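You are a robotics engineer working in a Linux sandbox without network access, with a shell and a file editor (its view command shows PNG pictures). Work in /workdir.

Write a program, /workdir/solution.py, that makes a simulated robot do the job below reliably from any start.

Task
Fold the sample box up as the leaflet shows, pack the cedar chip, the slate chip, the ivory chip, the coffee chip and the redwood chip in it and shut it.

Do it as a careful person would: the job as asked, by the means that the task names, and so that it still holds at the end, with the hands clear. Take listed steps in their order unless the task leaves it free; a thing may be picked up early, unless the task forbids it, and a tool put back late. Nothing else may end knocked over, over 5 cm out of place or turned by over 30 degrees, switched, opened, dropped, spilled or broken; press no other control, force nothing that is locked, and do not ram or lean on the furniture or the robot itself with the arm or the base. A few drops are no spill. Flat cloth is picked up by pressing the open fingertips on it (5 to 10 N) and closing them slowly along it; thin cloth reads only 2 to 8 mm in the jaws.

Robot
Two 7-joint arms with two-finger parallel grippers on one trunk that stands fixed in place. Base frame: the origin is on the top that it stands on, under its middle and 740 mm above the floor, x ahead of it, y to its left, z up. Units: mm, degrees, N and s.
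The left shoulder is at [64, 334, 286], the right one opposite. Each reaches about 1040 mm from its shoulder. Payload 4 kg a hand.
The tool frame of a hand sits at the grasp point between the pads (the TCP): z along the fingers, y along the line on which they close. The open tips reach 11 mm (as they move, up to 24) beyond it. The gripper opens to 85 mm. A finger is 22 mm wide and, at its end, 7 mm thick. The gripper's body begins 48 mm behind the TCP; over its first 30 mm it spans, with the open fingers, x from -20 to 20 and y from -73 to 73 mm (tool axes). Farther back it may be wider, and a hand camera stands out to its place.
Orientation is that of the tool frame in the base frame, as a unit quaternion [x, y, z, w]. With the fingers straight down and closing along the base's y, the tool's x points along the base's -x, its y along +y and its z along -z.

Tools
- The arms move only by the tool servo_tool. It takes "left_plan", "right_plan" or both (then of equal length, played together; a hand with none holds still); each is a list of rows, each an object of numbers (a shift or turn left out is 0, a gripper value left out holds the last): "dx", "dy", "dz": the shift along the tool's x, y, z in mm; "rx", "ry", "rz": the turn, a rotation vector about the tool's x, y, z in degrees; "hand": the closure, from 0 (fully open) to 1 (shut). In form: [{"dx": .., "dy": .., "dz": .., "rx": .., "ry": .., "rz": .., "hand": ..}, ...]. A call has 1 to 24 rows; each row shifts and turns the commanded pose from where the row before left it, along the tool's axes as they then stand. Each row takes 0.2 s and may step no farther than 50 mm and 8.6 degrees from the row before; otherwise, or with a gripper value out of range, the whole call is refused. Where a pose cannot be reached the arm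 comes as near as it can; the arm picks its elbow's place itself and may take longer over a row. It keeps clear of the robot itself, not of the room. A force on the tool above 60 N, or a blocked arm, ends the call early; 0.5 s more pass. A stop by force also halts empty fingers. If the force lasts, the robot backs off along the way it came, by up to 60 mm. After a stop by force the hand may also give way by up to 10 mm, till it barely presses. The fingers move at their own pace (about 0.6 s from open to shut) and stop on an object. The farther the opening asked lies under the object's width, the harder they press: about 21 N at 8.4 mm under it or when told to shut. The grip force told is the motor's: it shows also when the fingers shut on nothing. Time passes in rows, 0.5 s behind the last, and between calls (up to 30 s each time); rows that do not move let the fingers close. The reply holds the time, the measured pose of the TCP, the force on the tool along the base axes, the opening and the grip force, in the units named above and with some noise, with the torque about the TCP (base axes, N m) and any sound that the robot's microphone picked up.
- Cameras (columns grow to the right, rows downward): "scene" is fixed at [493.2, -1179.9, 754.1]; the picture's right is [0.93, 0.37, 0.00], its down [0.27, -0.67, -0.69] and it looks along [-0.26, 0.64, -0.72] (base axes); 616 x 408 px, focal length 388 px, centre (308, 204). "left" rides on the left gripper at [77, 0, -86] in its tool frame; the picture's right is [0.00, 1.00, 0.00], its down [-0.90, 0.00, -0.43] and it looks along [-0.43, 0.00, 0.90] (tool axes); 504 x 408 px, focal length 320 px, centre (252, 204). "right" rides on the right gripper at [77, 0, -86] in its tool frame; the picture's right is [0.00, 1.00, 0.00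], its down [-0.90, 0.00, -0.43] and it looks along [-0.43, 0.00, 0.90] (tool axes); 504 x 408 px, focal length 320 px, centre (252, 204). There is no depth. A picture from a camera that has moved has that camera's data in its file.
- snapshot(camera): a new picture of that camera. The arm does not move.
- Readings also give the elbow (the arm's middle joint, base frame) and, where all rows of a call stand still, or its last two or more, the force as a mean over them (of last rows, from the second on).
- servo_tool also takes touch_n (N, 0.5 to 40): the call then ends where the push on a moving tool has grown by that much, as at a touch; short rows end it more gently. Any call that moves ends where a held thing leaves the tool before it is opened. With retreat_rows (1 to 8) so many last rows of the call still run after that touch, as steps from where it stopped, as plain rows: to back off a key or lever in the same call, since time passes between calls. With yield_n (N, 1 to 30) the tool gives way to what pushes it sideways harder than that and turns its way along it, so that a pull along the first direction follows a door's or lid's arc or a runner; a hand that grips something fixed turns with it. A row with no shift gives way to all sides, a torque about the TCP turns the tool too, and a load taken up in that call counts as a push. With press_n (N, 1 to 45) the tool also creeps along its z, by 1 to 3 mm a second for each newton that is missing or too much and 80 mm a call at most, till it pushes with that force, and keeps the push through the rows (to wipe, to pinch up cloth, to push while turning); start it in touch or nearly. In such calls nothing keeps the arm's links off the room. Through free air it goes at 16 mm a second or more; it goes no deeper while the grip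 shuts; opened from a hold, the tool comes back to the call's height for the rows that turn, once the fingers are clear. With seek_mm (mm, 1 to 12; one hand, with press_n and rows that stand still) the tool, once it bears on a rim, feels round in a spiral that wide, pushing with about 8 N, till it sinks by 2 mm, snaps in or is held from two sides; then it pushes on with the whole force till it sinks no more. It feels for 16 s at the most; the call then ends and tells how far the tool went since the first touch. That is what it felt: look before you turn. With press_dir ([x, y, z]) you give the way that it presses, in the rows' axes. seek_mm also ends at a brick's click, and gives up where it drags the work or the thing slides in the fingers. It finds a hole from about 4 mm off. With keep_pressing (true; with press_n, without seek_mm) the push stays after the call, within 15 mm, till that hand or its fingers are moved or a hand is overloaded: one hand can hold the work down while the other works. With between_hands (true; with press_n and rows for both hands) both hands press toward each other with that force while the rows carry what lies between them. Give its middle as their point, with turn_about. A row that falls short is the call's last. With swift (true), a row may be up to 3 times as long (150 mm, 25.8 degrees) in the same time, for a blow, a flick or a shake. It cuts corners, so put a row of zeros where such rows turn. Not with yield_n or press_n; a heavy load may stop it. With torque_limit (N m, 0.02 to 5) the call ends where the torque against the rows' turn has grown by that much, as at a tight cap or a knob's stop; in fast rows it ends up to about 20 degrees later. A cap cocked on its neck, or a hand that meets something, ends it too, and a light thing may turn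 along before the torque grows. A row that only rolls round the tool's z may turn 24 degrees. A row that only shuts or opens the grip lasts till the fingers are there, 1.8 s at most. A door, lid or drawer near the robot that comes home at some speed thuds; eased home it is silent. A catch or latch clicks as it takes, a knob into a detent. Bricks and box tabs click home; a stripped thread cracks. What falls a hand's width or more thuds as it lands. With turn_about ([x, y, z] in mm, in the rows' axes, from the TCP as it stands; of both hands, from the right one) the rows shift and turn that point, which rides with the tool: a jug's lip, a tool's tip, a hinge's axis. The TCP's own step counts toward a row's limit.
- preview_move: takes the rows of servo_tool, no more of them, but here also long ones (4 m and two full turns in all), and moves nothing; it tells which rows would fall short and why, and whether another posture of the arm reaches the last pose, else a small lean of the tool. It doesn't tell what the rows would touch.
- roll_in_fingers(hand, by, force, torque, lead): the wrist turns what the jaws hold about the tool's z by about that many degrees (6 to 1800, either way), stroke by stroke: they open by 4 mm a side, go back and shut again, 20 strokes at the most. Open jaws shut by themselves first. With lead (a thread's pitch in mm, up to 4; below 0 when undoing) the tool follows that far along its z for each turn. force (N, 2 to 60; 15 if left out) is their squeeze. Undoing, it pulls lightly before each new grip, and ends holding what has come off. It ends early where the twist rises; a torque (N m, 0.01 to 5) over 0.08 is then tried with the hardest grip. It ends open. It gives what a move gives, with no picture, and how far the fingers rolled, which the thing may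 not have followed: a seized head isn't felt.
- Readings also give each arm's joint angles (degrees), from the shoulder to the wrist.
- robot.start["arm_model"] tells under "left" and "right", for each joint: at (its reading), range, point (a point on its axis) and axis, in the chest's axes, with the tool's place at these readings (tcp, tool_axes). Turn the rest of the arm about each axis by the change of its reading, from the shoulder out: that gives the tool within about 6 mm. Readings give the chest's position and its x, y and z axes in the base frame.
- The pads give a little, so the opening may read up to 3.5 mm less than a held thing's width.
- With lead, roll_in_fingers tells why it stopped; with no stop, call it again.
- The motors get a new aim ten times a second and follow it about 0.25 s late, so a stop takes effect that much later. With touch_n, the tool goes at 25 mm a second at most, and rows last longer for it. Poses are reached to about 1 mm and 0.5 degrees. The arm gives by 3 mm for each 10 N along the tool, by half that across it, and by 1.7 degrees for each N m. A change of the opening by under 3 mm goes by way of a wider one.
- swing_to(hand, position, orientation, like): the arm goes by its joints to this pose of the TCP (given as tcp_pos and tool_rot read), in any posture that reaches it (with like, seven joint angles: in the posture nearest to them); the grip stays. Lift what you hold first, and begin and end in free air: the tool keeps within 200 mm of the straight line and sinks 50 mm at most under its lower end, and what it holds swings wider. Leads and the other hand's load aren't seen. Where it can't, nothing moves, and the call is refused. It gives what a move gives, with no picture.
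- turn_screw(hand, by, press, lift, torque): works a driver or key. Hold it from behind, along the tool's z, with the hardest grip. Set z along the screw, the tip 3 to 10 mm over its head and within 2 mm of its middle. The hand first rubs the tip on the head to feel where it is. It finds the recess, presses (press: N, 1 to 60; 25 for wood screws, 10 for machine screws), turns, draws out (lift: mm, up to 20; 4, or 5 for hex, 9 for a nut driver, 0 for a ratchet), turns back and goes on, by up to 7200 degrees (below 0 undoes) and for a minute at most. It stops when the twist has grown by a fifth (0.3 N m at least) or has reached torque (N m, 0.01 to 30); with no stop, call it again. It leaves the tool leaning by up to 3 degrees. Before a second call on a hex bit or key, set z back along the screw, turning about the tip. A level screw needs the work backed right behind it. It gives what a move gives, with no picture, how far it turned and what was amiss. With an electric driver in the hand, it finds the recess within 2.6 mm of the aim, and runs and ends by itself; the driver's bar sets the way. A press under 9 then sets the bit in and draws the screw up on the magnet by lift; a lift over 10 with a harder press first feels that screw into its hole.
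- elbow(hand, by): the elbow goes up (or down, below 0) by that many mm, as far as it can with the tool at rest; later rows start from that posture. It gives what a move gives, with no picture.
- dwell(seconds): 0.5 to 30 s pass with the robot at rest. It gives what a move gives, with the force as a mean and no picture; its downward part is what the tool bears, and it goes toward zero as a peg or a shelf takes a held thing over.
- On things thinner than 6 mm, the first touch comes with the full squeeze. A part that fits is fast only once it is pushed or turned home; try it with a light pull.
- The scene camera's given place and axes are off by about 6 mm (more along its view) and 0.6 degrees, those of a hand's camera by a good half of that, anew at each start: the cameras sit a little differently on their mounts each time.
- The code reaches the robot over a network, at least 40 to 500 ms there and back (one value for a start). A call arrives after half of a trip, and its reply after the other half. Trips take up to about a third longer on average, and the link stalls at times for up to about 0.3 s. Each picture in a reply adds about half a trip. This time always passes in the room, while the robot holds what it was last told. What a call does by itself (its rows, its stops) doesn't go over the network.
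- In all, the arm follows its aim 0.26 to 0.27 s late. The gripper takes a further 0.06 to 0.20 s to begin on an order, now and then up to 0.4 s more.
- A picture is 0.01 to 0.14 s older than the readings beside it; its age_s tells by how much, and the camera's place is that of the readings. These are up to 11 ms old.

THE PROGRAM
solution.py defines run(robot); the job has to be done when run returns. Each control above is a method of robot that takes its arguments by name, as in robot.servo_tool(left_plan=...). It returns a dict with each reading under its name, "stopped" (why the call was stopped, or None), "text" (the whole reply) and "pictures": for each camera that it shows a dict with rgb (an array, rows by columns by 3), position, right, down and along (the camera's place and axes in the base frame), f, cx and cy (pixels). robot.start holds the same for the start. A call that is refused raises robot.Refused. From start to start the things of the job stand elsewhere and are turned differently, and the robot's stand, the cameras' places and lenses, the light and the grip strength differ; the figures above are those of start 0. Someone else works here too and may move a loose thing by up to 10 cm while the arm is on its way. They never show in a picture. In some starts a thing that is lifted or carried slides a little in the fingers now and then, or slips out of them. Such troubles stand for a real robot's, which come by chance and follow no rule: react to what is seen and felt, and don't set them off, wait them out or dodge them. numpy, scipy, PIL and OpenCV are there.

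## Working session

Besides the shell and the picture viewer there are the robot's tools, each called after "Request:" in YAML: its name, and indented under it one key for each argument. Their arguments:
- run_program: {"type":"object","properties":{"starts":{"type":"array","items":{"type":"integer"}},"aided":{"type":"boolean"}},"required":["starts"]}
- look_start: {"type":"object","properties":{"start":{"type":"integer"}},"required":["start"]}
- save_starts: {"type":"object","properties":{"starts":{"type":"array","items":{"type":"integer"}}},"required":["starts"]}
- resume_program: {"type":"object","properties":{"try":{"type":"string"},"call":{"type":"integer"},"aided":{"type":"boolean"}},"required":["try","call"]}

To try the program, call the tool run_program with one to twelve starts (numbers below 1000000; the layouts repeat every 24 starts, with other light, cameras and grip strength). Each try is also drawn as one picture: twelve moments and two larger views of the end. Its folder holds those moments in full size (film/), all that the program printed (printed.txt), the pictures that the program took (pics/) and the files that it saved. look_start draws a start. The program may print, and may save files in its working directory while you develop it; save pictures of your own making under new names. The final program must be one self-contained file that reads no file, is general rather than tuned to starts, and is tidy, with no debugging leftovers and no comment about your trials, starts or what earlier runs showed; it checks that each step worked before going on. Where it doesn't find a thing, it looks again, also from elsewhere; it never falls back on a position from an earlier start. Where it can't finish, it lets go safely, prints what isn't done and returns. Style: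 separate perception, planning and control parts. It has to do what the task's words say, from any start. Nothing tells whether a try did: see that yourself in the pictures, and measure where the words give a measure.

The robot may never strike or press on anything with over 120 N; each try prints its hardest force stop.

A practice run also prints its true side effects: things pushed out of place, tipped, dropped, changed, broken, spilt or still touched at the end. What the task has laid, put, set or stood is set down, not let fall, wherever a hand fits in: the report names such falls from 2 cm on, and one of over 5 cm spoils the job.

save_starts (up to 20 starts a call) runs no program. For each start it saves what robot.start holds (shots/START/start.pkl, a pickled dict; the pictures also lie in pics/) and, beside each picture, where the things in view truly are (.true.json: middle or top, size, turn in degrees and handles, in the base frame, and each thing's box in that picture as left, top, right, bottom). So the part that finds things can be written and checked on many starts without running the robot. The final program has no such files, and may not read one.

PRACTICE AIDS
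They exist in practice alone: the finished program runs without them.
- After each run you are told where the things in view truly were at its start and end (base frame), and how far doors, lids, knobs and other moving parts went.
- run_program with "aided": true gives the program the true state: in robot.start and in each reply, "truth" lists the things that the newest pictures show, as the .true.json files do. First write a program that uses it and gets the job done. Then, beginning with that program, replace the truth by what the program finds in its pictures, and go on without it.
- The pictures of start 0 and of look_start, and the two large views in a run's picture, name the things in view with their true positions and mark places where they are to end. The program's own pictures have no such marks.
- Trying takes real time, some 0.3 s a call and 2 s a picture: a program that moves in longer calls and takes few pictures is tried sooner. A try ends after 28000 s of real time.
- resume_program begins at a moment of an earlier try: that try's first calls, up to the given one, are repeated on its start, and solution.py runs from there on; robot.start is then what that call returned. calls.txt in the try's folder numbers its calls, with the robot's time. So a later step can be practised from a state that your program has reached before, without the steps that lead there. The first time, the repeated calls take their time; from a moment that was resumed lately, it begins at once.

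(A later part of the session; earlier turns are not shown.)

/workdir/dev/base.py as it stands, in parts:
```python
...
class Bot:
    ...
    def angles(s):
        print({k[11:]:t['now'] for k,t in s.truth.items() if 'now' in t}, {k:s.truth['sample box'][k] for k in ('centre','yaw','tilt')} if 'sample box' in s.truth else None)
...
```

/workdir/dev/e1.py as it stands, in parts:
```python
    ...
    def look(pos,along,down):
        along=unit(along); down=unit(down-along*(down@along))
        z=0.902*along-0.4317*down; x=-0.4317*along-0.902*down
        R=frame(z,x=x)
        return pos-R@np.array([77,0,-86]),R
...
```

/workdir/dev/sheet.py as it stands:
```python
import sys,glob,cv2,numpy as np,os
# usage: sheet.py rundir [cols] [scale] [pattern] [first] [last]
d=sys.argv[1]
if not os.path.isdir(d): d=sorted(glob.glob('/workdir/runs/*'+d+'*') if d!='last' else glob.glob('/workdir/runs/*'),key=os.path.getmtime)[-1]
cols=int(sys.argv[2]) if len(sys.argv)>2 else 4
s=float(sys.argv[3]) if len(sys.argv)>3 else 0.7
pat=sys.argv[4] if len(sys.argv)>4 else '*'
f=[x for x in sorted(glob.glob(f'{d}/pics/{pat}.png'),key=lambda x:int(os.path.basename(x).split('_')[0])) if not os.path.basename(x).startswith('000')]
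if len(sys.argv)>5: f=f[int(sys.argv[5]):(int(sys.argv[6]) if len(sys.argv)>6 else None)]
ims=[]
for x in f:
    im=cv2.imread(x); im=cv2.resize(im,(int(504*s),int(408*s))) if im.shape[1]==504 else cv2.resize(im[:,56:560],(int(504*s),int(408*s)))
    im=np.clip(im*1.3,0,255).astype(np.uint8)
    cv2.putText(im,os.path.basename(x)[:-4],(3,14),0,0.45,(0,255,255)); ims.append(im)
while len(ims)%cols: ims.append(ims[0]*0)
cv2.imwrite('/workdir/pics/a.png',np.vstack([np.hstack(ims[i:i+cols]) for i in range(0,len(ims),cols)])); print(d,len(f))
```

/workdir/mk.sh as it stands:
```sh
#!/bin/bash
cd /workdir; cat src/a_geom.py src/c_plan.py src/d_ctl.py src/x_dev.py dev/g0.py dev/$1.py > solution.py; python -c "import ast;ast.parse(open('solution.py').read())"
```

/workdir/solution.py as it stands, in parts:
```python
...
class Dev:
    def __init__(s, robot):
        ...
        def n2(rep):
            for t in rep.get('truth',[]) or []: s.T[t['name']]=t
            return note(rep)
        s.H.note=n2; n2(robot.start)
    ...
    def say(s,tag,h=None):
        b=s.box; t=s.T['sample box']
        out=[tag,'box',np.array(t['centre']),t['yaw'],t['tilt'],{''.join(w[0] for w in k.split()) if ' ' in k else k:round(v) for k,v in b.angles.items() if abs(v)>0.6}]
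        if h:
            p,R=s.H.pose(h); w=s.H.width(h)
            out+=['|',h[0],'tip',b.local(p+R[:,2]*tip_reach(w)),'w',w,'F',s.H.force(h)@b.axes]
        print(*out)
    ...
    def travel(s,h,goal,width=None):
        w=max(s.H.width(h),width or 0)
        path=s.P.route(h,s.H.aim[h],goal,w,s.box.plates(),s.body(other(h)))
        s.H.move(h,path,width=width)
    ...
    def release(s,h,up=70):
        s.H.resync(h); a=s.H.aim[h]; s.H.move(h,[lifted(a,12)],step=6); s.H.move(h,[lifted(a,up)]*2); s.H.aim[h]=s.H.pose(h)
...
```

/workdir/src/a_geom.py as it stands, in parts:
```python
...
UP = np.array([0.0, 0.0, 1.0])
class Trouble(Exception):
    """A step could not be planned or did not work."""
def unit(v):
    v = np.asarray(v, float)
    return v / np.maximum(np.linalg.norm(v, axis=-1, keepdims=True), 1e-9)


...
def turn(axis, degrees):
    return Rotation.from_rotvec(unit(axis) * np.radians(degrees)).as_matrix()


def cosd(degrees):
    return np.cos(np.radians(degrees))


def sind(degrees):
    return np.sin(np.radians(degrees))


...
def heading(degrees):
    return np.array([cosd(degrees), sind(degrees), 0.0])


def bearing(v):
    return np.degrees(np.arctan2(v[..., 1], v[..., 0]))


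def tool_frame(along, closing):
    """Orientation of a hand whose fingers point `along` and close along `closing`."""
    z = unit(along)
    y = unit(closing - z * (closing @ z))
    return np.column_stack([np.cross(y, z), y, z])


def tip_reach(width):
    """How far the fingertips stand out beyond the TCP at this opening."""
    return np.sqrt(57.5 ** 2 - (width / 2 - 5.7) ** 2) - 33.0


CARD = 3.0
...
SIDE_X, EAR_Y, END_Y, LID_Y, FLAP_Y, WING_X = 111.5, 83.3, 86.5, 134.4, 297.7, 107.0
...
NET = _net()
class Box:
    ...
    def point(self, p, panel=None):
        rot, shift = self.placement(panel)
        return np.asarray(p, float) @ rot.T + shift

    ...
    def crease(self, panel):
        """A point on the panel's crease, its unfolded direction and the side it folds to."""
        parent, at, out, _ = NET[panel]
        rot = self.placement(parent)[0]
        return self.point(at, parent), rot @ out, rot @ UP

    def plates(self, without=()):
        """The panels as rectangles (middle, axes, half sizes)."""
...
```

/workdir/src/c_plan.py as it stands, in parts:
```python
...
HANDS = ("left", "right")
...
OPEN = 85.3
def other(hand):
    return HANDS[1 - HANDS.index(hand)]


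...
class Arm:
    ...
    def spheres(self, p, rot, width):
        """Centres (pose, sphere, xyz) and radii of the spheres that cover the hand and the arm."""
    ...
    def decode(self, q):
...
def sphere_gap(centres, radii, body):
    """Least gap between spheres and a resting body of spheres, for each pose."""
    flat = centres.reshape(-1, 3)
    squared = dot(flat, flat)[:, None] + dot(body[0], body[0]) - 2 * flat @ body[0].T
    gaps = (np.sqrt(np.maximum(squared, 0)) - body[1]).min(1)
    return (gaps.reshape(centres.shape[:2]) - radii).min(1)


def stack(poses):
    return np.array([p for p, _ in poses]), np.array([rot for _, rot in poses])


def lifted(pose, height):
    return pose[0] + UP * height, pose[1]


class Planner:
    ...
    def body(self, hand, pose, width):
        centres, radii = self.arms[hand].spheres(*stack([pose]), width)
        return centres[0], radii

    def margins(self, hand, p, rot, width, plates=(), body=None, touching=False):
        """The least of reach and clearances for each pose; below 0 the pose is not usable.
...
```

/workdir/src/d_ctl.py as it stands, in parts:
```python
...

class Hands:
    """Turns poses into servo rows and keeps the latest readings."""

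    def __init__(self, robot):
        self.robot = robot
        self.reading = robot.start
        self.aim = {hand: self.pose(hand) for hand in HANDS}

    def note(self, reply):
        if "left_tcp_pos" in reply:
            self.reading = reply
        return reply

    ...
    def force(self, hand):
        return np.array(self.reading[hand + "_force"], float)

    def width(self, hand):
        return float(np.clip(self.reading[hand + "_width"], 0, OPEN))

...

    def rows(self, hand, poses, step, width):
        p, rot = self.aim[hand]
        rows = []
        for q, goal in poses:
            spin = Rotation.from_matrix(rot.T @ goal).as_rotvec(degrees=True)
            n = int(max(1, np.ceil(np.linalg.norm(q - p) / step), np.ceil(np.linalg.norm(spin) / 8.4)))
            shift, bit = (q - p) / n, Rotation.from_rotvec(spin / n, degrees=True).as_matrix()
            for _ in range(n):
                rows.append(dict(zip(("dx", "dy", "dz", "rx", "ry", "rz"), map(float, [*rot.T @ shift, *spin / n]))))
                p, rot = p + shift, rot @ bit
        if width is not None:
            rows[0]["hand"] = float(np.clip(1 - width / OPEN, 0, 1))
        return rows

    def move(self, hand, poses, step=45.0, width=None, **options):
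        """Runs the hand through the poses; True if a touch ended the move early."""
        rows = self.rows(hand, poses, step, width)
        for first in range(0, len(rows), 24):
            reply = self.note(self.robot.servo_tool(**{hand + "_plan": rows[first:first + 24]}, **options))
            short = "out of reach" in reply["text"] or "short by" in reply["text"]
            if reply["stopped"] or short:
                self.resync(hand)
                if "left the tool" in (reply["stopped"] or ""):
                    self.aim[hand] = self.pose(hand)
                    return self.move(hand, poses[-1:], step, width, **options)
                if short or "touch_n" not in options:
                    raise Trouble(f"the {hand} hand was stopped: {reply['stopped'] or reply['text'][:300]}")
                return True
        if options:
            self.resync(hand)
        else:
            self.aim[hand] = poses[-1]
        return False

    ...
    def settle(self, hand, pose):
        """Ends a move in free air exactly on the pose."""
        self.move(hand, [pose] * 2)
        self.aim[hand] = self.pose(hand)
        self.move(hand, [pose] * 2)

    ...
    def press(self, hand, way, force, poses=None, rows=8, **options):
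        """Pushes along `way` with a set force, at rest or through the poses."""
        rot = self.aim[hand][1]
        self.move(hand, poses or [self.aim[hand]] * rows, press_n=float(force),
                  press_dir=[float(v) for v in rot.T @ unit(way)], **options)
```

View /workdir/pics/all1.png

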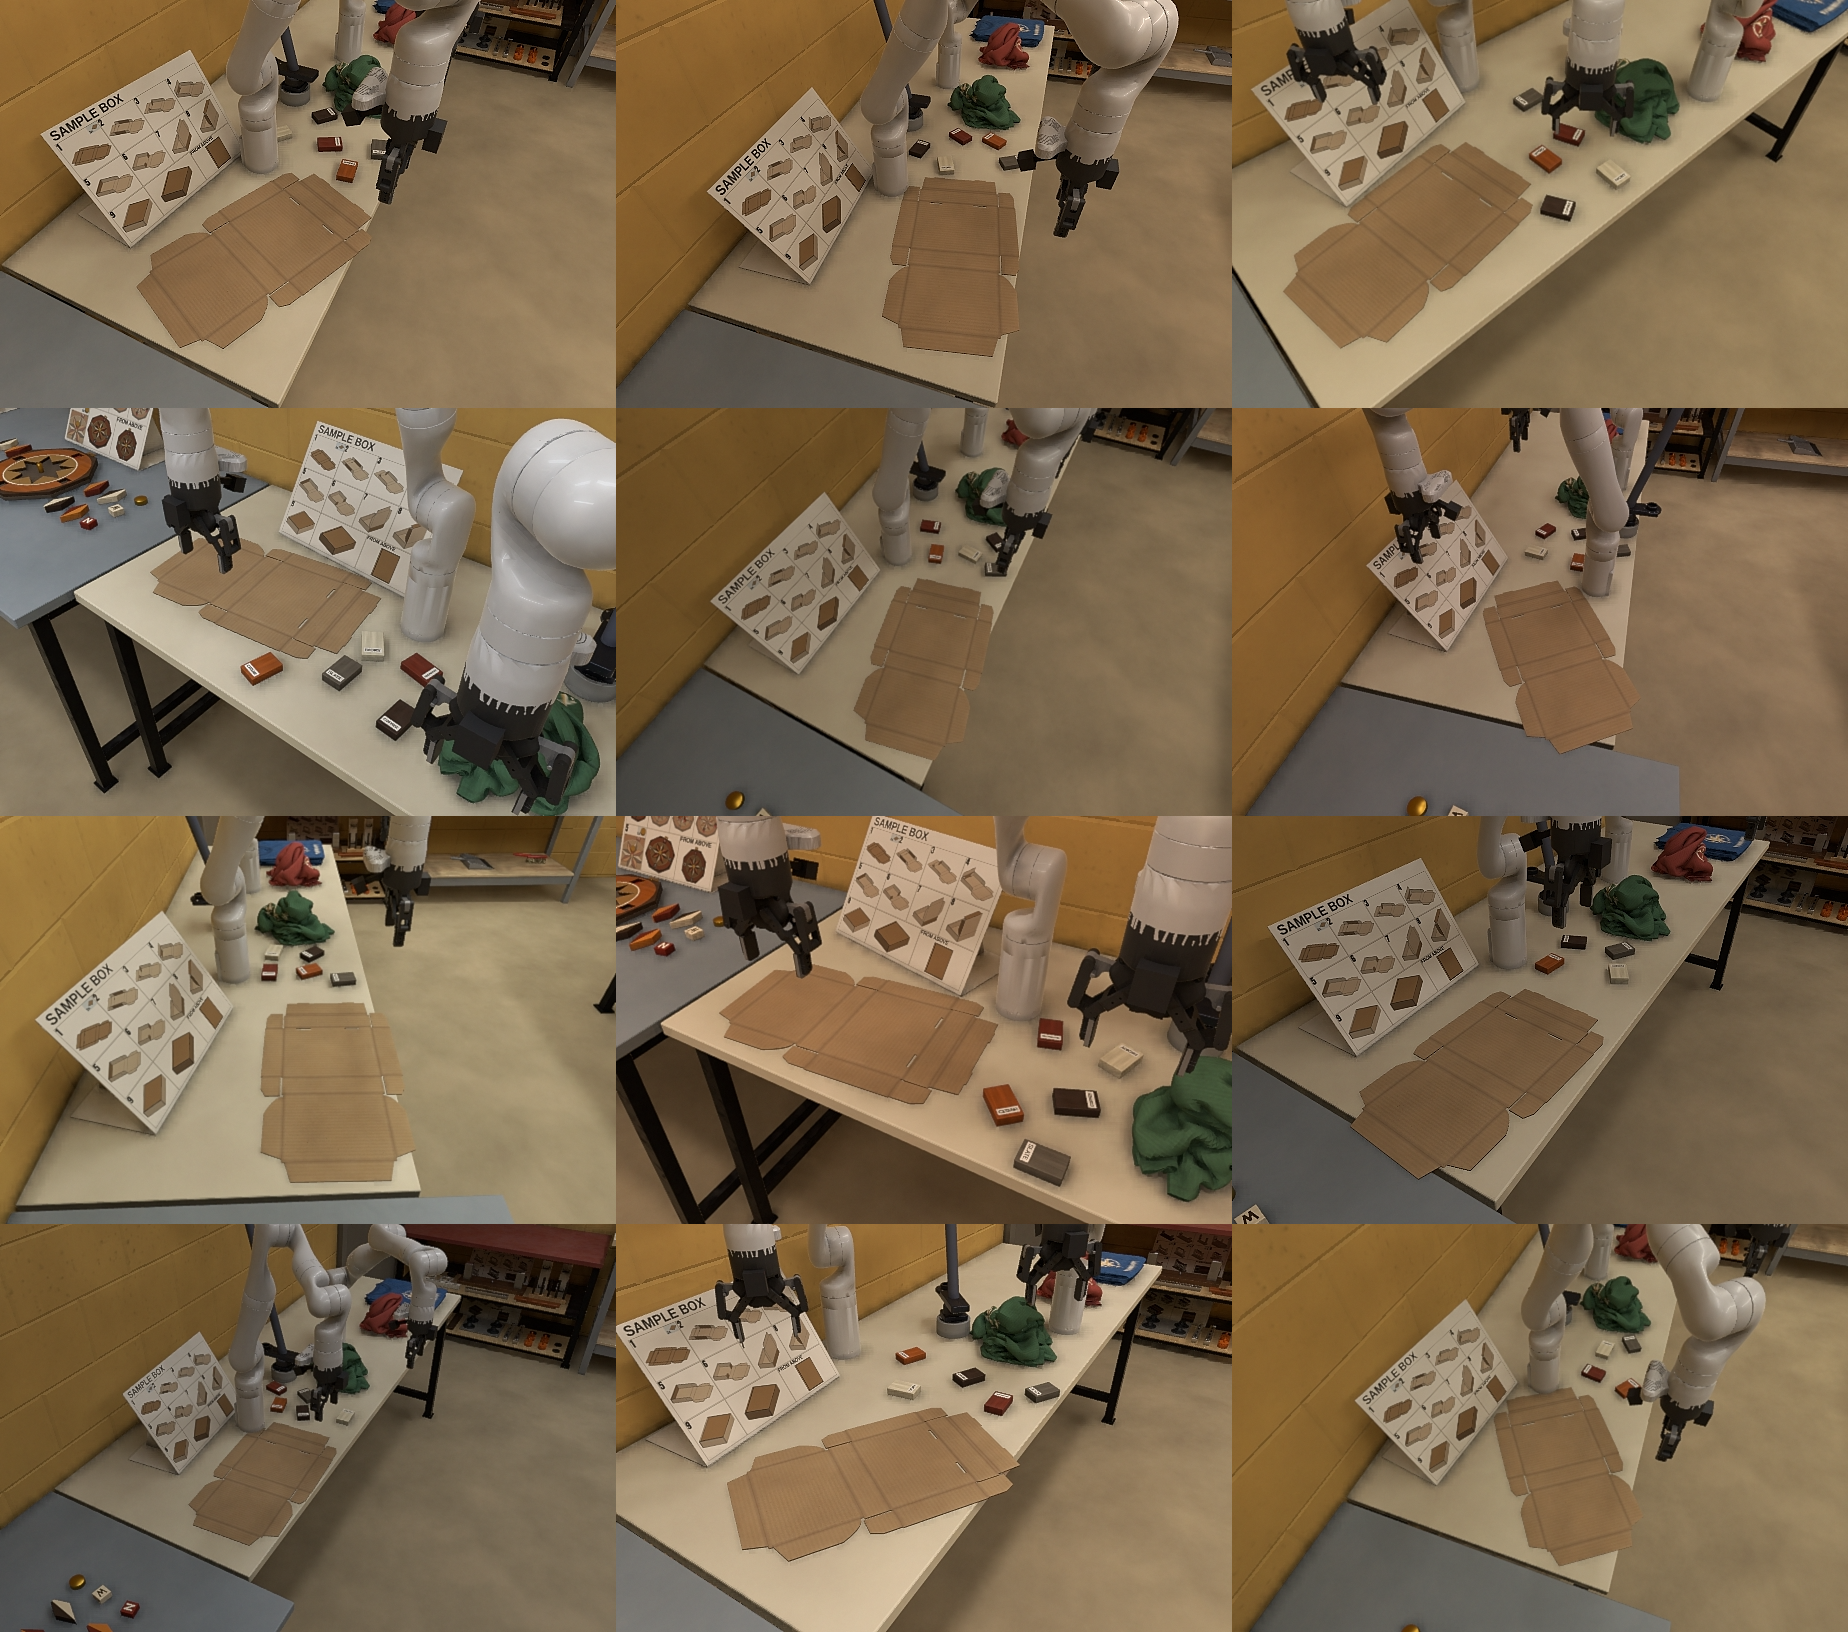

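```bash
cd /workdir && cat > dev/g0.py <<'E'
def family(name):
    return [name]+[k for c in NET if NET[c][0]==name for k in family(c)]
def hold_cands(D,h,spots,w=0):
    P=D.P; C=[]; poses=[]
    for cost,X,Y in spots:
        spot=D.box.point([X,Y,CARD]); az=bearing(spot-P.arms[h].shoulder)
        for d in (-30,-15,0,15,30):
            for pitch in range(-20,61,5):
              for flip in (1,-1):
                f=heading(az+d); R=tool_frame(f*sind(pitch)-UP*cosd(pitch),flip*np.cross(UP,f))
                poses.append((spot+UP*11*abs(sind(pitch))-R[:,2]*tip_reach(w),R))
                C.append((cost+abs(pitch)*0.4+abs(d)*0.1+(5 if R[2,0]<0 else 0),(X,Y,d,pitch,flip)))
    p,R=stack(poses); pl=D.box.plates()
    m=np.minimum(P.margins(h,p,R,w,pl,None,True),P.margins(h,p+UP*70,R,w,pl,None,True))
    out=[(c-min(mm,15),pose,info) for (c,info),mm,pose in zip(C,m,poses) if mm>=0]
    return sorted(out,key=lambda t:t[0])
def pair(D,works,spots,without,width=0):
    """works: (cost,hand,poses,info); spots: f(info)->list"""
    P=D.P; pl=D.box.plates(without); W=[]; top=-1e9
    for cost,h,poses,info in works:
        m=P.margins(h,*stack(poses),width,pl,None,True).min(); top=max(top,m)
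        if m>=0: W.append((cost-min(m,15),h,poses,info))
    W.sort(key=lambda t:t[0]); cache={}; best=None
    for cw,h,poses,info in W[:25]:
        sp=tuple(spots(info)); g=other(h)
        if (g,sp) not in cache: cache[g,sp]=hold_cands(D,g,sp)
        c,r=P.arms[h].spheres(*stack(poses),width)
        for ch,hp,hi in cache[g,sp][:150]:
            if best and cw+ch>best[0]: break
            if sphere_gap(c,r,P.body(g,hp,0)).min()>=16:
                best=(cw+ch,h,poses,info,hp,hi); break
    if not best: raise Trouble(f'no pair {len(W)} {top}')
    print(' pair',round(best[0],1),best[1],[x for x in best[3] if not callable(x)],best[5])
    return best[1:5]
def park(D,h,goal_other,w=0):
    """get hand h out of the way of the other hand's goal"""
    H=D.H; g=other(h); body=D.P.body(g,goal_other,w)
    if D.P.margins(h,*stack([H.aim[h]]),H.width(h),(),body).min()>40: return
    arm=D.P.arms[h]; sgn=np.sign(arm.shoulder[1])
    for az in (50,30,70,10):
        p,R=arm.decode(np.array([[sgn*az,430,300,0,0,0.]]))
        if D.P.margins(h,p,R,H.width(h),D.box.plates(),body).min()>10: return D.travel(h,(p[0],R[0]))
def take_hold(D,g,hp,force):
    H=D.H; park(D,other(g),lifted(hp,70))
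    D.travel(g,lifted(hp,70),0); H.move(g,[lifted(hp,4)]); H.press(g,-UP,force,keep_pressing=True)
def stylus(box,name,along,pitch,flip):
    at,e,n=box.crease(name); a=np.cross(n,e); a=a*np.sign(a@(box.axes[:,1]+box.axes[:,0]))
    R=turn(e,pitch)@tool_frame(-n,flip*e); at=at+a*along
    return lambda x,z:(at+e*(x+7)+n*(z-1.5+11*abs(sind(pitch)))-R[:,2]*tip_reach(0),R)
def moment(D,h,name):
    at,e,n=D.box.crease(name); p,R=D.H.pose(h); t=p+R[:,2]*tip_reach(0)-at; F=D.H.force(h)
    return round(((F@e)*(t@n)-(F@n)*(t@e-7))/1000,2)
def side(D,name,L=48,push=15,end=162):
    H=D.H; s=np.sign(NET[name][2][0]); W=[]
    for h in HANDS:
      for along in (-40,-20,0,20,40,60):
        for pitch in range(-15,16,5):
          for flip in (1,-1):
            pose=stylus(D.box,name,along,pitch,flip)
            W.append((abs(pitch)*2+abs(along)*0.1,h,[pose(L+5,70),pose(L+5,0),pose(L-25,0),pose(0,L-10),pose(-L+5,14)],(along,pitch,flip)))
    h,poses,info,hp=pair(D,W,lambda i:[(abs(X)*0.2,-s*X,i[0]) for X in (0,20,40)],family(name)); g=other(h)
    take_hold(D,g,hp,24); D.look(g); D.say('hold',g)
    pose=stylus(D.box,name,*info); at,e,n=D.box.crease(name); g0=H.pose(g)[0]
    def rep(tag): D.look(h); D.say(tag,h); print('      M',moment(D,h,name),'holder',H.force(g)@D.box.axes,(H.pose(g)[0]-g0)@D.box.axes)
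    D.travel(h,pose(L+5,70),0); H.settle(h,pose(L+5,5))
    deep=16
    H.move(h,[pose(L+5,-3),pose(L-4,-3),pose(L-deep,-2)],step=4)
    for k in range(3):
        F=H.force(h); miss=push-F@e+0.4*max(F[2],0)
        if miss<1: break
        deep+=min(miss*1.4,10); H.move(h,[pose(L-deep,-2)],step=4)
    rep('in %d'%deep)
    H.move(h,[pose(L*cosd(t)-deep-min(t/8,2),L*sind(t)-1) for t in (14,24,34)],step=3); rep(34)
    if D.box.angles[name]>22:
        off=(D.box.crease(name)[0]-at)@e; g1=H.pose(g)[0]
        for t,r in ((50,44),(70,42),(90,40),(110,38),(130,38),(145,38),(155,38),(end,38),(150,38),(135,38),(120,38),(105,38)):
            sh=off+(H.pose(g)[0]-g1)@e
            H.move(h,[pose(sh+(L*cosd(t)-4 if t<90 else r*cosd(t)+1.5*sind(t)),1.5+r*sind(t)-1.5*cosd(t))],step=8); rep(t)
        H.move(h,[pose(sh+15,38),pose(sh+15,100)])
    else: H.move(h,[pose(L+10,30),pose(L+10,100)])
    H.aim[h]=H.pose(h); rep('free'); D.release(g)
E
cat > dev/g2.py <<'E'
def run(robot):
    D=Dev(robot); H=D.H; D.leaf=([-96,-612,133],87); D.look()
    side(D,'right side'); D.look()
    side(D,'left side'); D.look(); D.say('end')
E
./mk.sh g2
```

```text
(no output)
```

Request:
run_program:
  starts: [2]
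  aided: true

```text
start 2: the program ran to its end; ended at 92 s after 85 calls; force stops 0; side effects: none; picture: runs/034_start2/film.png
truly, at the start (base frame, mm): sample box middle [285.0, -547.0, 2.0], turned -179.0 degrees; cedar chip middle [235.0, -258.0, 10.0], turned -21.0 degrees; sample box inside top [285.0, -548.0, 3.0], turned -179.0 degrees; slate chip middle [335.0, -249.0, 10.0], turned -178.0 degrees; ivory chip middle [273.0, -144.0, 10.0], turned 155.0 degrees; coffee chip middle [152.0, -151.0, 10.0], turned -4.0 degrees; redwood chip middle [144.0, -254.0, 10.0], turned -98.0 degrees; sample box left side middle [420.0, -544.0, 2.0], turned to 0.0 degrees (shut 90.0, open 0.0); sample box left back ear middle [422.0, -654.0, 2.0], turned to 0.0 degrees (shut 90.0, open 0.0); sample box left front ear middle [418.0, -431.0, 2.0], turned to -0.0 degrees (shut 90.0, open 0.0); sample box left lid wing middle [415.0, -763.0, 2.0], turned to 0.0 degrees (shut 90.0, open 0.0); sample box back wall middle [287.0, -657.0, 2.0], turned to -0.0 degrees (shut 90.0, open 0.0); sample box front wall middle [282.0, -436.0, 2.0], turned to -0.0 degrees (shut 90.0, open 0.0); sample box lid middle [289.0, -763.0, 2.0], turned to 0.0 degrees (shut 90.0, open 0.0); sample box wall top middle [282.0, -408.0, 2.0], turned to -0.0 degrees (shut 90.0, open 0.0); sample box inner wall middle [281.0, -382.0, 2.0], turned to -0.0 degrees (shut 90.0, open 0.0)
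truly, at the end (base frame, mm): sample box middle [294.0, -557.0, 2.0], turned -180.0 degrees; cedar chip middle [235.0, -258.0, 10.0], turned -21.0 degrees; sample box inside top [294.0, -558.0, 3.0], turned -180.0 degrees; slate chip middle [335.0, -249.0, 10.0], turned -178.0 degrees; ivory chip middle [273.0, -144.0, 10.0], turned 155.0 degrees; coffee chip middle [152.0, -151.0, 10.0], turned -4.0 degrees; redwood chip middle [144.0, -254.0, 10.0], turned -98.0 degrees; sample box left side middle [408.0, -556.0, 25.0], turned to 81.8 degrees (shut 90.0, open 0.0); sample box front wall middle [293.0, -446.0, 2.0], turned to 0.0 degrees (shut 90.0, open 0.0); sample box wall top middle [293.0, -419.0, 2.0], turned to -0.0 degrees (shut 90.0, open 0.0); sample box right side middle [158.0, -558.0, 6.0], turned to 11.2 degrees (shut 90.0, open 0.0); sample box inner wall middle [292.0, -392.0, 2.0], turned to -0.0 degrees (shut 90.0, open 0.0); sample box right front ear middle [158.0, -445.0, 6.0], turned to 0.0 degrees (shut 90.0, open 0.0); sample box back wall middle [294.0, -668.0, 2.0], turned to 0.0 degrees (shut 90.0, open 0.0); sample box left back ear middle [414.0, -666.0, 25.0], turned to -10.4 degrees (shut 90.0, open 0.0); sample box right back ear middle [159.0, -668.0, 6.0], turned to 0.1 degrees (shut 90.0, open 0.0)
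truly, parts that move: sample box left side turns from 90 (shut) to 0 (open) degrees: 0 at the start, 0 to 146.8 on the way, 81.8 at the end; sample box left back ear turns from 90 (shut) to 0 (open) degrees: 0 at the start, -27.9 to 0.3 on the way, -10.4 at the end; sample box left front ear turns from 90 (shut) to 0 (open) degrees: -0 at the start, -27.9 to 0.2 on the way, -10.4 at the end; sample box left lid wing turns from 90 (shut) to 0 (open) degrees: 0 at the start, 0 to 0 on the way, 0 at the end; sample box back wall turns from 90 (shut) to 0 (open) degrees: -0 at the start, -0 to 0.1 on the way, 0 at the end; sample box front wall turns from 90 (shut) to 0 (open) degrees: -0 at the start, -0 to 0.1 on the way, 0 at the end; sample box lid turns from 90 (shut) to 0 (open) degrees: 0 at the start, 0 to 0 on the way, 0 at the end; sample box wall top turns from 90 (shut) to 0 (open) degrees: -0 at the start, -0 to -0 on the way, -0 at the end
8  -21.5   28.2] w 0.0 F [-8.8  1.9  2.2]
      M 0.16 holder [ 5.6 -3.4 22.7] [5.6 3.3 0.1]
50 box [ 291. -560.    2.] -180.0 0 {'rs': 11, 'ls': 52} | r tip [-146.4  -21.5   34.4] w 0.0 F [-5.4  1.2  0.8]
      M 0.16 holder [ 5.8 -3.2 24.3] [5.6 3.3 0.1]
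70 box [ 291. -560.    2.] -179.0 0 {'rs': 11, 'ls': 72} | r tip [-132.6  -19.2   42.3] w 0.0 F [-5.   1.6  3.7]
      M 0.15 holder [ 5.3 -4.2 23.7] [5.7 3.2 0.1]
90 box [ 291. -560.    2.] -179.0 0 {'rs': 11, 'ls': 85} | r tip [-123.   -19.2   44.6] w 0.0 F [-4.3  1.5  5.7]
      M 0.16 holder [ 6.  -3.7 23.8] [5.7 3.2 0.1]
110 box [ 291. -560.    2.] -179.0 0 {'rs': 11, 'ls': 101} | r tip [-110.5  -20.1   42.6] w 0.0 F [-2.3  0.   9.4]
      M 0.17 holder [ 6.2 -3.4 22.9] [5.7 3.2 0.1]
130 box [ 291. -560.    2.] -179.0 0 {'rs': 11, 'ls': 125} | r tip [-94.7 -20.   35.1] w 0.0 F [ 3.5 -0.1 10.9]
      M 0.14 holder [ 6.2 -4.  22.9] [5.7 3.2 0.1]
145 box [ 291. -560.    2.] -179.0 0 {'rs': 11, 'ls': 138, 'lfe': -6, 'lbe': -6} | r tip [-88.3 -20.4  28.5] w 0.0 F [ 1.5 -0.4 10.3]
      M 0.27 holder [ 6.  -3.3 22.5] [5.6 3.2 0.1]
155 box [ 291. -560.    2.] -179.0 0 {'rs': 11, 'ls': 143, 'lfe': -18, 'lbe': -18} | r tip [-87.4 -19.9  23.8] w 0.0 F [-2.6 -1.7 15.9]
      M 0.55 holder [ 5.6 -3.  22.5] [5.6 3.3 0.1]
162 box [ 291. -560.    2.] -179.0 0 {'rs': 11, 'ls': 147, 'lfe': -28, 'lbe': -28} | r tip [-85.9 -19.7  21.6] w 0.0 F [-2.5 -2.4 16.6]
      M 0.59 holder [ 5.1 -3.1 22.8] [5.6 3.3 0.1]
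150 box [ 292. -560.    2.] -179.0 0 {'rs': 11, 'ls': 144, 'lfe': -25, 'lbe': -25} | r tip [-86.3 -19.6  23.1] w 0.0 F [-1.4  0.3  6.2]
      M 0.23 holder [ 5.  -3.2 23.2] [5.6 3.3 0.1]
135 box [ 292. -560.    2.] -179.0 0 {'rs': 11, 'ls': 134, 'lfe': -10, 'lbe': -10} | r tip [-91.3 -20.5  28.5] w 0.0 F [-1.6  2.1  1.2]
      M 0.07 holder [ 5.4 -3.8 23.1] [5.6 3.3 0.1]
120 box [ 292. -560.    2.] -179.0 0 {'rs': 11, 'ls': 120, 'lfe': -10, 'lbe': -10} | r tip [-100.3  -20.8   34.5] w 0.0 F [-1.7 -1.1  0.9]
      M 0.07 holder [ 5.3 -2.7 23.9] [5.5 3.3 0.1]
105 box [ 292. -560.    2.] -179.0 0 {'rs': 11, 'ls': 108, 'lfe': -10, 'lbe': -10} | r tip [-109.2  -20.2   38.2] w 0.0 F [-0.7  0.1  0.1]
      M 0.03 holder [ 5.6 -2.5 22.1] [5.5 3.3 0.1]
free box [ 292. -560.    2.] -179.0 0 {'rs': 11, 'ls': 82, 'lfe': -10, 'lbe': -10} | r tip [-131.1  -19.1   97.9] w 0.0 F [ 0.1 -0.  -0.2]
      M -0.01 holder [ 5.5 -2.7 23.8] [5.5 3.4 0.1]
end box [ 294. -557.    2.] -180.0 0 {'rs': 11, 'ls': 82, 'lfe': -10, 'lbe': -10}
```

```bash
cd /workdir && head -22 runs/034*/printed.txt | cut -c1-150; python dev/sheet.py 034 5 0.6 '*right' 0 20
```

```text
 pair 10.2 right [0, -10, 1] (np.float64(-0.0), 0, -15, 40, -1)
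hold box [ 286. -551.    2.] -179.0 0 {} | l tip [0.7 2.1 9.5] w 0.0 F [ 1.  -9.  22.4]
in 21 box [ 296. -554.    2.] -179.0 0 {} | r tip [163.5  -2.4   1.4] w 0.0 F [22.3  1.2 18.2]
      M -0.82 holder [-3.8 -3.3 22.6] [-7.5  2.6 -0.2]
34 box [ 303. -555.    2.] -180.0 0 {'rs': 28} | r tip [157.6  -1.2  24.7] w 0.0 F [15.5  3.2  3.4]
      M 0.23 holder [-5.9 -2.2 23.9] [-10.4   2.9  -0.2]
50 box [ 303. -555.    2.] -180.0 0 {'rs': 11} | r tip [144.5  -1.2  32.4] w 0.0 F [-1.1  0.5  0.7]
      M -0.05 holder [-5.8 -1.2 24.1] [-10.4   2.9  -0.2]
70 box [ 303. -555.    2.] -180.0 0 {'rs': 11} | r tip [130.8  -1.8  38.5] w 0.0 F [ 0.4  0.8 -0.3]
      M 0.02 holder [-5.9 -3.1 23.7] [-10.4   2.9  -0.2]
90 box [ 303. -555.    2.] -180.0 0 {'rs': 11} | r tip [120.8  -2.   39.6] w 0.0 F [ 0.2 -0.3 -0.5]
      M 0.01 holder [-5.6 -2.6 23.9] [-10.3   2.9  -0.2]
110 box [ 303. -555.    2.] -180.0 0 {'rs': 11} | r tip [107.4  -2.8  35.8] w 0.0 F [-0.1  0.7 -0.2]
      M -0.01 holder [-6.1 -2.7 23.6] [-10.3   2.9  -0.2]
130 box [ 303. -555.    2.] -180.0 0 {'rs': 11} | r tip [95.5 -2.9 30.5] w 0.0 F [ 0.5  0.5 -0.5]
      M 0.0 holder [-5.3 -2.6 23.9] [-10.3   2.9  -0.2]
145 box [ 303. -555.    2.] -180.0 0 {'rs': 11} | r tip [88.5 -2.5 23.1] w 0.0 F [ 0.4 -0.5 -0.6]
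      M -0.01 holder [-6.1 -2.8 23. ] [-10.2   2.9  -0.2]
155 box [ 303. -555.    2.] -180.0 0 {'rs': 11} | r tip [84.1 -2.4 17.5] w 0.0 F [-0.  -0.3  0.1]
      M 0.0 holder [-5.3 -2.7 23.5] [-10.2   3.   -0.2]
162 box [ 303. -555.    2.] -180.0 0 {'rs': 11} | r tip [82.6 -1.3 13.1] w 0.0 F [-0.1  0.1 -0.8]
      M -0.03 holder [-6.2 -2.5 23. ] [-10.2   3.   -0.2]
/workdir/runs/034_start2 20
```

View /workdir/runs/034_start2/film.png

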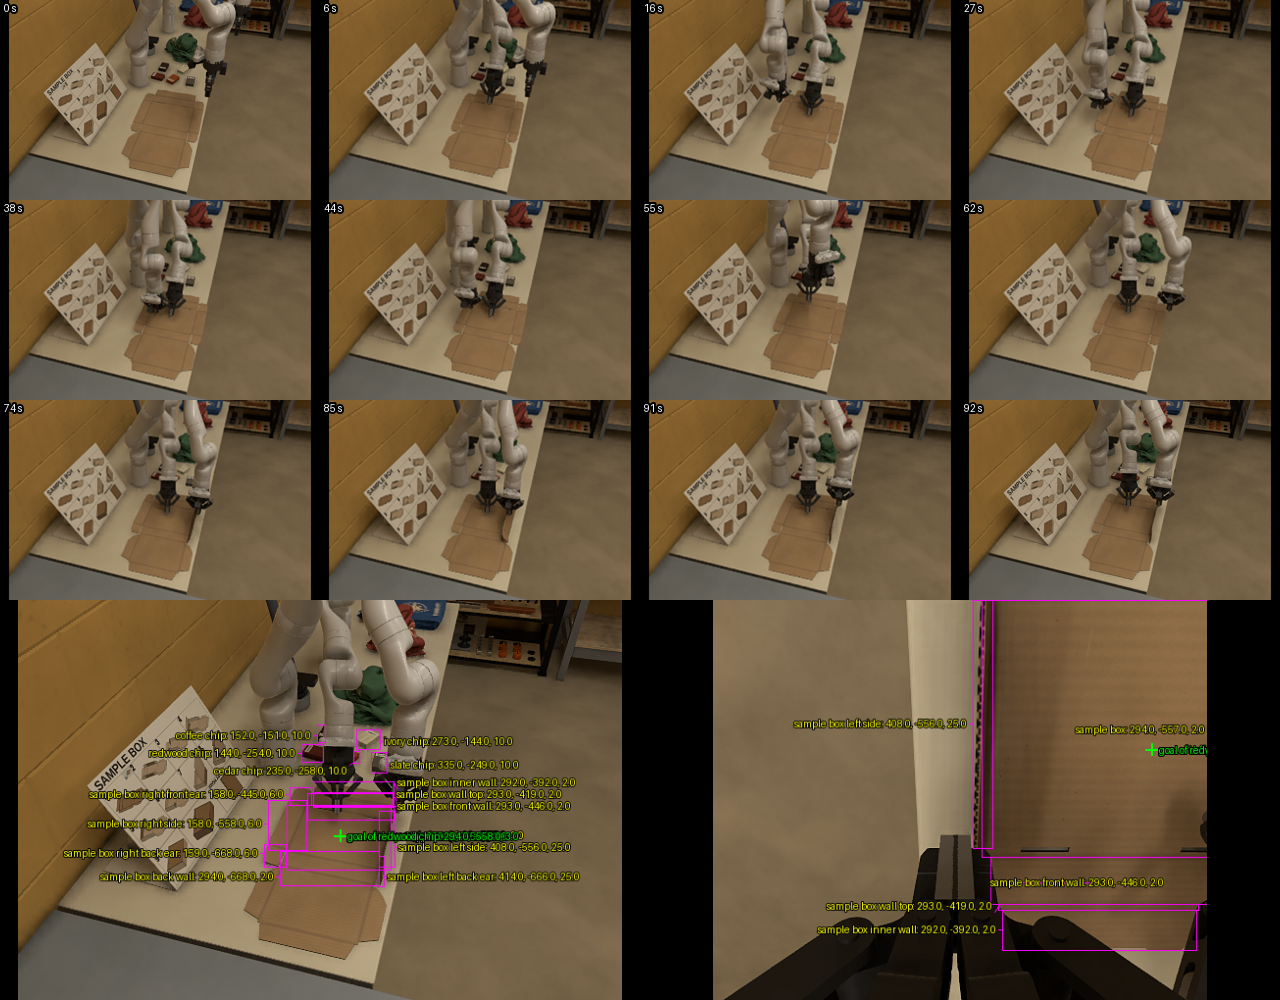

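```bash
cd /workdir
python - <<'E'
import re
s=open('src/d_ctl.py').read()
a=s.index("    def rows("); b=s.index("    def move(")
s=s[:a]+'''    def rows(self, hand, poses, step, width):
        """Rows through the poses; a pose may carry the opening as a third item."""
        p, rot = self.aim[hand]
        rows = []
        for q, goal, *opening in poses:
            spin = Rotation.from_matrix(rot.T @ goal).as_rotvec(degrees=True)
            n = int(max(1, np.ceil(np.linalg.norm(q - p) / step), np.ceil(np.linalg.norm(spin) / 8.4)))
            shift, bit = (q - p) / n, Rotation.from_rotvec(spin / n, degrees=True).as_matrix()
            for _ in range(n):
                rows.append(dict(zip(("dx", "dy", "dz", "rx", "ry", "rz"), map(float, [*rot.T @ shift, *spin / n]))))
                p, rot = p + shift, rot @ bit
            if opening:
                rows[-1]["hand"] = closure(opening[0])
        if width is not None:
            rows[0]["hand"] = closure(width)
        return rows

'''+s[b:]
s=s.replace("class Hands:",'''def closure(width):
    return float(np.clip(1 - width / OPEN, 0, 1))


class Hands:''').replace("self.aim[hand] = poses[-1]\n","self.aim[hand] = poses[-1][:2]\n")
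open('src/d_ctl.py','w').write(s)
s=open('src/c_plan.py').read()
s=s.replace("return np.array([p for p, _ in poses]), np.array([rot for _, rot in poses])","return np.array([pose[0] for pose in poses]), np.array([pose[1] for pose in poses])")
open('src/c_plan.py','w').write(s)
s=open('dev/g0.py').read()
s=s[:s.index("def side(")]
s=s.replace("    return lambda x,z:(at+e*(x+7)+n*(z-1.5+11*abs(sind(pitch)))-R[:,2]*tip_reach(0),R)",
"    return lambda x,z,w=0:(at+e*(x+7+w/2)+n*(z-1.5+11*abs(sind(pitch)))-R[:,2]*tip_reach(w),R,w)")
s=s.replace("def park(D,h,goal_other,w=0):","def park(D,h,goal_other,w=0):")
s+='''
def reporter(D,h,name):
    H=D.H; g=other(h); g0=H.pose(g)[0]
    def rep(tag):
        D.look(h); D.say(tag,h); t=H.reading['text']
        print('      M',moment(D,h,name),'holder',H.force(g)@D.box.axes,(H.pose(g)[0]-g0)@D.box.axes,D.sounds); D.sounds=[]
    return rep
def bite(D,h,pose,e,L,push,z):
    H=D.H; deep=push*0.7
    H.move(h,[pose(L+5,z-1),pose(L-4,z-1),pose(L-deep,z)],step=4)
    for k in range(4):
        F=H.force(h); miss=push-F@e+0.4*max(F[2],0)
        if miss<1: break
        deep+=min(miss*1.3,8); H.move(h,[pose(L-deep,z)],step=4)
    return deep
def first_stroke(D,h,name,pose,L,push,top,rep):
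    H=D.H; at,e,n=D.box.crease(name)
    D.travel(h,pose(L+5,70)[:2],0); H.settle(h,pose(L+5,5))
    deep=bite(D,h,pose,e,L,push,-2); rep('in %d'%deep)
    H.move(h,[pose(L*cosd(t)-deep-min(t/8,2),L*sind(t)-1) for t in np.linspace(0,top,4)[1:]],step=3); rep('top')
    H.move(h,[pose(L+10,L*sind(top)*0.7),pose(L+10,5)],step=10); rep('back')
def side(D,name,L=48,push=15,end=150):
    H=D.H; s=np.sign(NET[name][2][0]); W=[]
    for h in HANDS:
      for along in (-40,-20,0,20,40,60):
        for pitch in range(-15,16,5):
          for flip in (1,-1):
            pose=stylus(D.box,name,along,pitch,flip)
            W.append((abs(pitch)*2+abs(along)*0.1,h,[pose(L+5,70),pose(L+5,0),pose(L-25,0),pose(0,L-10),pose(-L+5,14)],(along,pitch,flip)))
    h,poses,info,hp=pair(D,W,lambda i:[(abs(X)*0.2,-s*X,i[0]) for X in (0,20,40)],family(name)); g=other(h)
    take_hold(D,g,hp,24); D.look(g); D.say('hold',g); rep=reporter(D,h,name)
    first_stroke(D,h,name,stylus(D.box,name,*info),L,push,45,rep)
    t0=D.box.angles[name]
    if t0>8:
        pose=stylus(D.box,name,*info); low=max(L*sind(t0)-13,1); drop=L*sind(t0)-low
        H.move(h,[pose(L*cosd(t0)+10,low),pose(L*cosd(t0)-6,low)],step=5); rep('bite')
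        H.move(h,[pose(L*cosd(t)-6,L*sind(t)-drop) for t in np.linspace(t0,75,6)[1:]],step=5); rep(75)
        r=38
        H.move(h,[pose(r*cosd(t)+1.5*sind(t)-3,1.5+r*sind(t)-1.5*cosd(t)) for t in (90,105,120,135,end,end+8)],step=8); rep('end')
        H.move(h,[pose(-15,40),pose(10,55),pose(10,100)],step=15)
    else: H.move(h,[stylus(D.box,name,*info)(L+15,100)])
    H.aim[h]=H.pose(h); rep('free'); D.release(g)
def ear_path(box,name,R,end):
    parent,at,out,_=NET[name]; s=np.sign(at[0]); c,e,n=box.crease(name)
    c=box.point([s*(SIDE_X+30),at[1],1.5],parent); c[2]=22; n=unit(n*[1,1,0]); e=unit(e*[1,1,0])
    def pose(t,z=0,r=36):
        u=e*cosd(t)+n*sind(t); v=n*cosd(t)-e*sind(t)
        return c+u*r-v*14+UP*z-R[:,2]*tip_reach(0),R
    t0=box.angles[name]-25
    return [pose(t0,70),pose(t0)]+[pose(t) for t in np.linspace(t0,end,9)[1:]]+[pose(end-25),pose(end-40,70)]
def ear(D,name,end=150):
    H=D.H; s=np.sign(NET[name][1][0]); W=[]
    for h in HANDS:
      az=bearing(D.box.crease(name)[0]-D.P.arms[h].shoulder)
      for roll in range(0,360,45):
        for pitch in (0,-10,10,-20,20):
            f=heading(az); R=turn(np.cross(f,UP),pitch)@tool_frame(-UP,heading(D.box.yaw+roll))
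            W.append((abs(pitch)+(3 if roll%90 else 0),h,ear_path(D.box,name,R,end),(roll,pitch,lambda R=R:R)))
    h,poses,info,hp=pair(D,W,lambda i:[(abs(X)*0.05,-s*X,Y) for X in (0,35,70) for Y in (-30,0,40)],family(NET[name][0])); g=other(h)
    take_hold(D,g,hp,12); D.look(g); rep=reporter(D,h,name)
    path=ear_path(D.box,name,info[2](),end)
    D.travel(h,path[0],0); H.move(h,path[1:-2],step=15); rep('end'); H.move(h,path[-2:]); rep('free'); D.release(g)
def roll_path(pose):
    over=[pose(-3.5+38*cosd(t)+1.5*sind(t),49.5+38*sind(t)-1.5*cosd(t)) for t in (90,110,130,150,165,176)]
    spread=[pose(-43,53,w) for w in (8,16,24,32,40,48)]
    down=[pose(-43,45,48),pose(-43,37,43),pose(-43,28,39),pose(-41,20,36),pose(-38,14,33)]
    shut=[pose(-5-w,12,w) for w in (27,21,15,9)]+[pose(-10.5,12,0)]*4
    return over,spread,down,shut
def front(D,L=100):
    H=D.H; name='front wall'; W=[]
    for h in HANDS:
      for along in (-70,-35,0,35,70):
        for pitch in range(-20,21,5):
          for flip in (1,-1):
            pose=stylus(D.box,name,along,pitch,flip)
            W.append((abs(pitch)*2+abs(along)*0.1,h,[pose(L+5,70),pose(L+5,0),pose(70,60),pose(0,90),pose(-43,53),pose(-43,53,48),pose(-38,14,33)],(along,pitch,flip)))
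    h,poses,info,hp=pair(D,W,lambda i:[(abs(X-i[0])*0.05,X,Y) for X in (-80,-55,-25,0,25,55,80) for Y in (0,30,60)],family(name)+['right front ear','left front ear'],24); g=other(h)
    take_hold(D,g,hp,24); D.look(g); D.say('hold',g); rep=reporter(D,h,name)
    L+=2.8*(46<abs(info[0])+11 and abs(info[0])<90)
    first_stroke(D,h,name,stylus(D.box,name,*info),L,9,35,rep)
    t0=D.box.angles[name]; pose=stylus(D.box,name,*info); low=max(L*sind(t0)-13,1); drop=L*sind(t0)-low
    if t0<5: raise Trouble('front')
    H.move(h,[pose(L*cosd(t0)+10,low),pose(L*cosd(t0)-4,low)],step=5); rep('bite')
    H.move(h,[pose(L*cosd(t)-4,L*sind(t)-drop) for t in np.linspace(t0,80,8)[1:]],step=8); rep(80)
    for tag,part in zip(('over','spread','down','shut'),roll_path(pose)):
        H.move(h,part,step=10); rep(tag)
    H.move(h,[pose(-10.5-15,12,30)]*3+[pose(-25.5,100,30)]); rep('free'); D.release(g)
'''
open('dev/g0.py','w').write(s)
s=open('src/x_dev.py').read()
s=s.replace("s.T={}\n","s.T={}; s.sounds=[]\n").replace("            return note(rep)","            s.sounds+=[l for l in rep.get('text','').split('\\n') if 'sound' in l or 'click' in l]\n            return note(rep)")
open('src/x_dev.py','w').write(s)
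E
cat > dev/g2.py <<'E'
def run(robot):
    D=Dev(robot); H=D.H; D.leaf=([-96,-612,133],87); D.look()
    side(D,'right side'); D.look()
    side(D,'left side'); D.look(); D.say('SIDES')
    ear(D,'left front ear'); D.look(); ear(D,'right front ear'); D.look(); D.say('EARS')
    front(D); D.look(); D.say('FRONT')
E
./mk.sh g2
```

```text
(no output)
```

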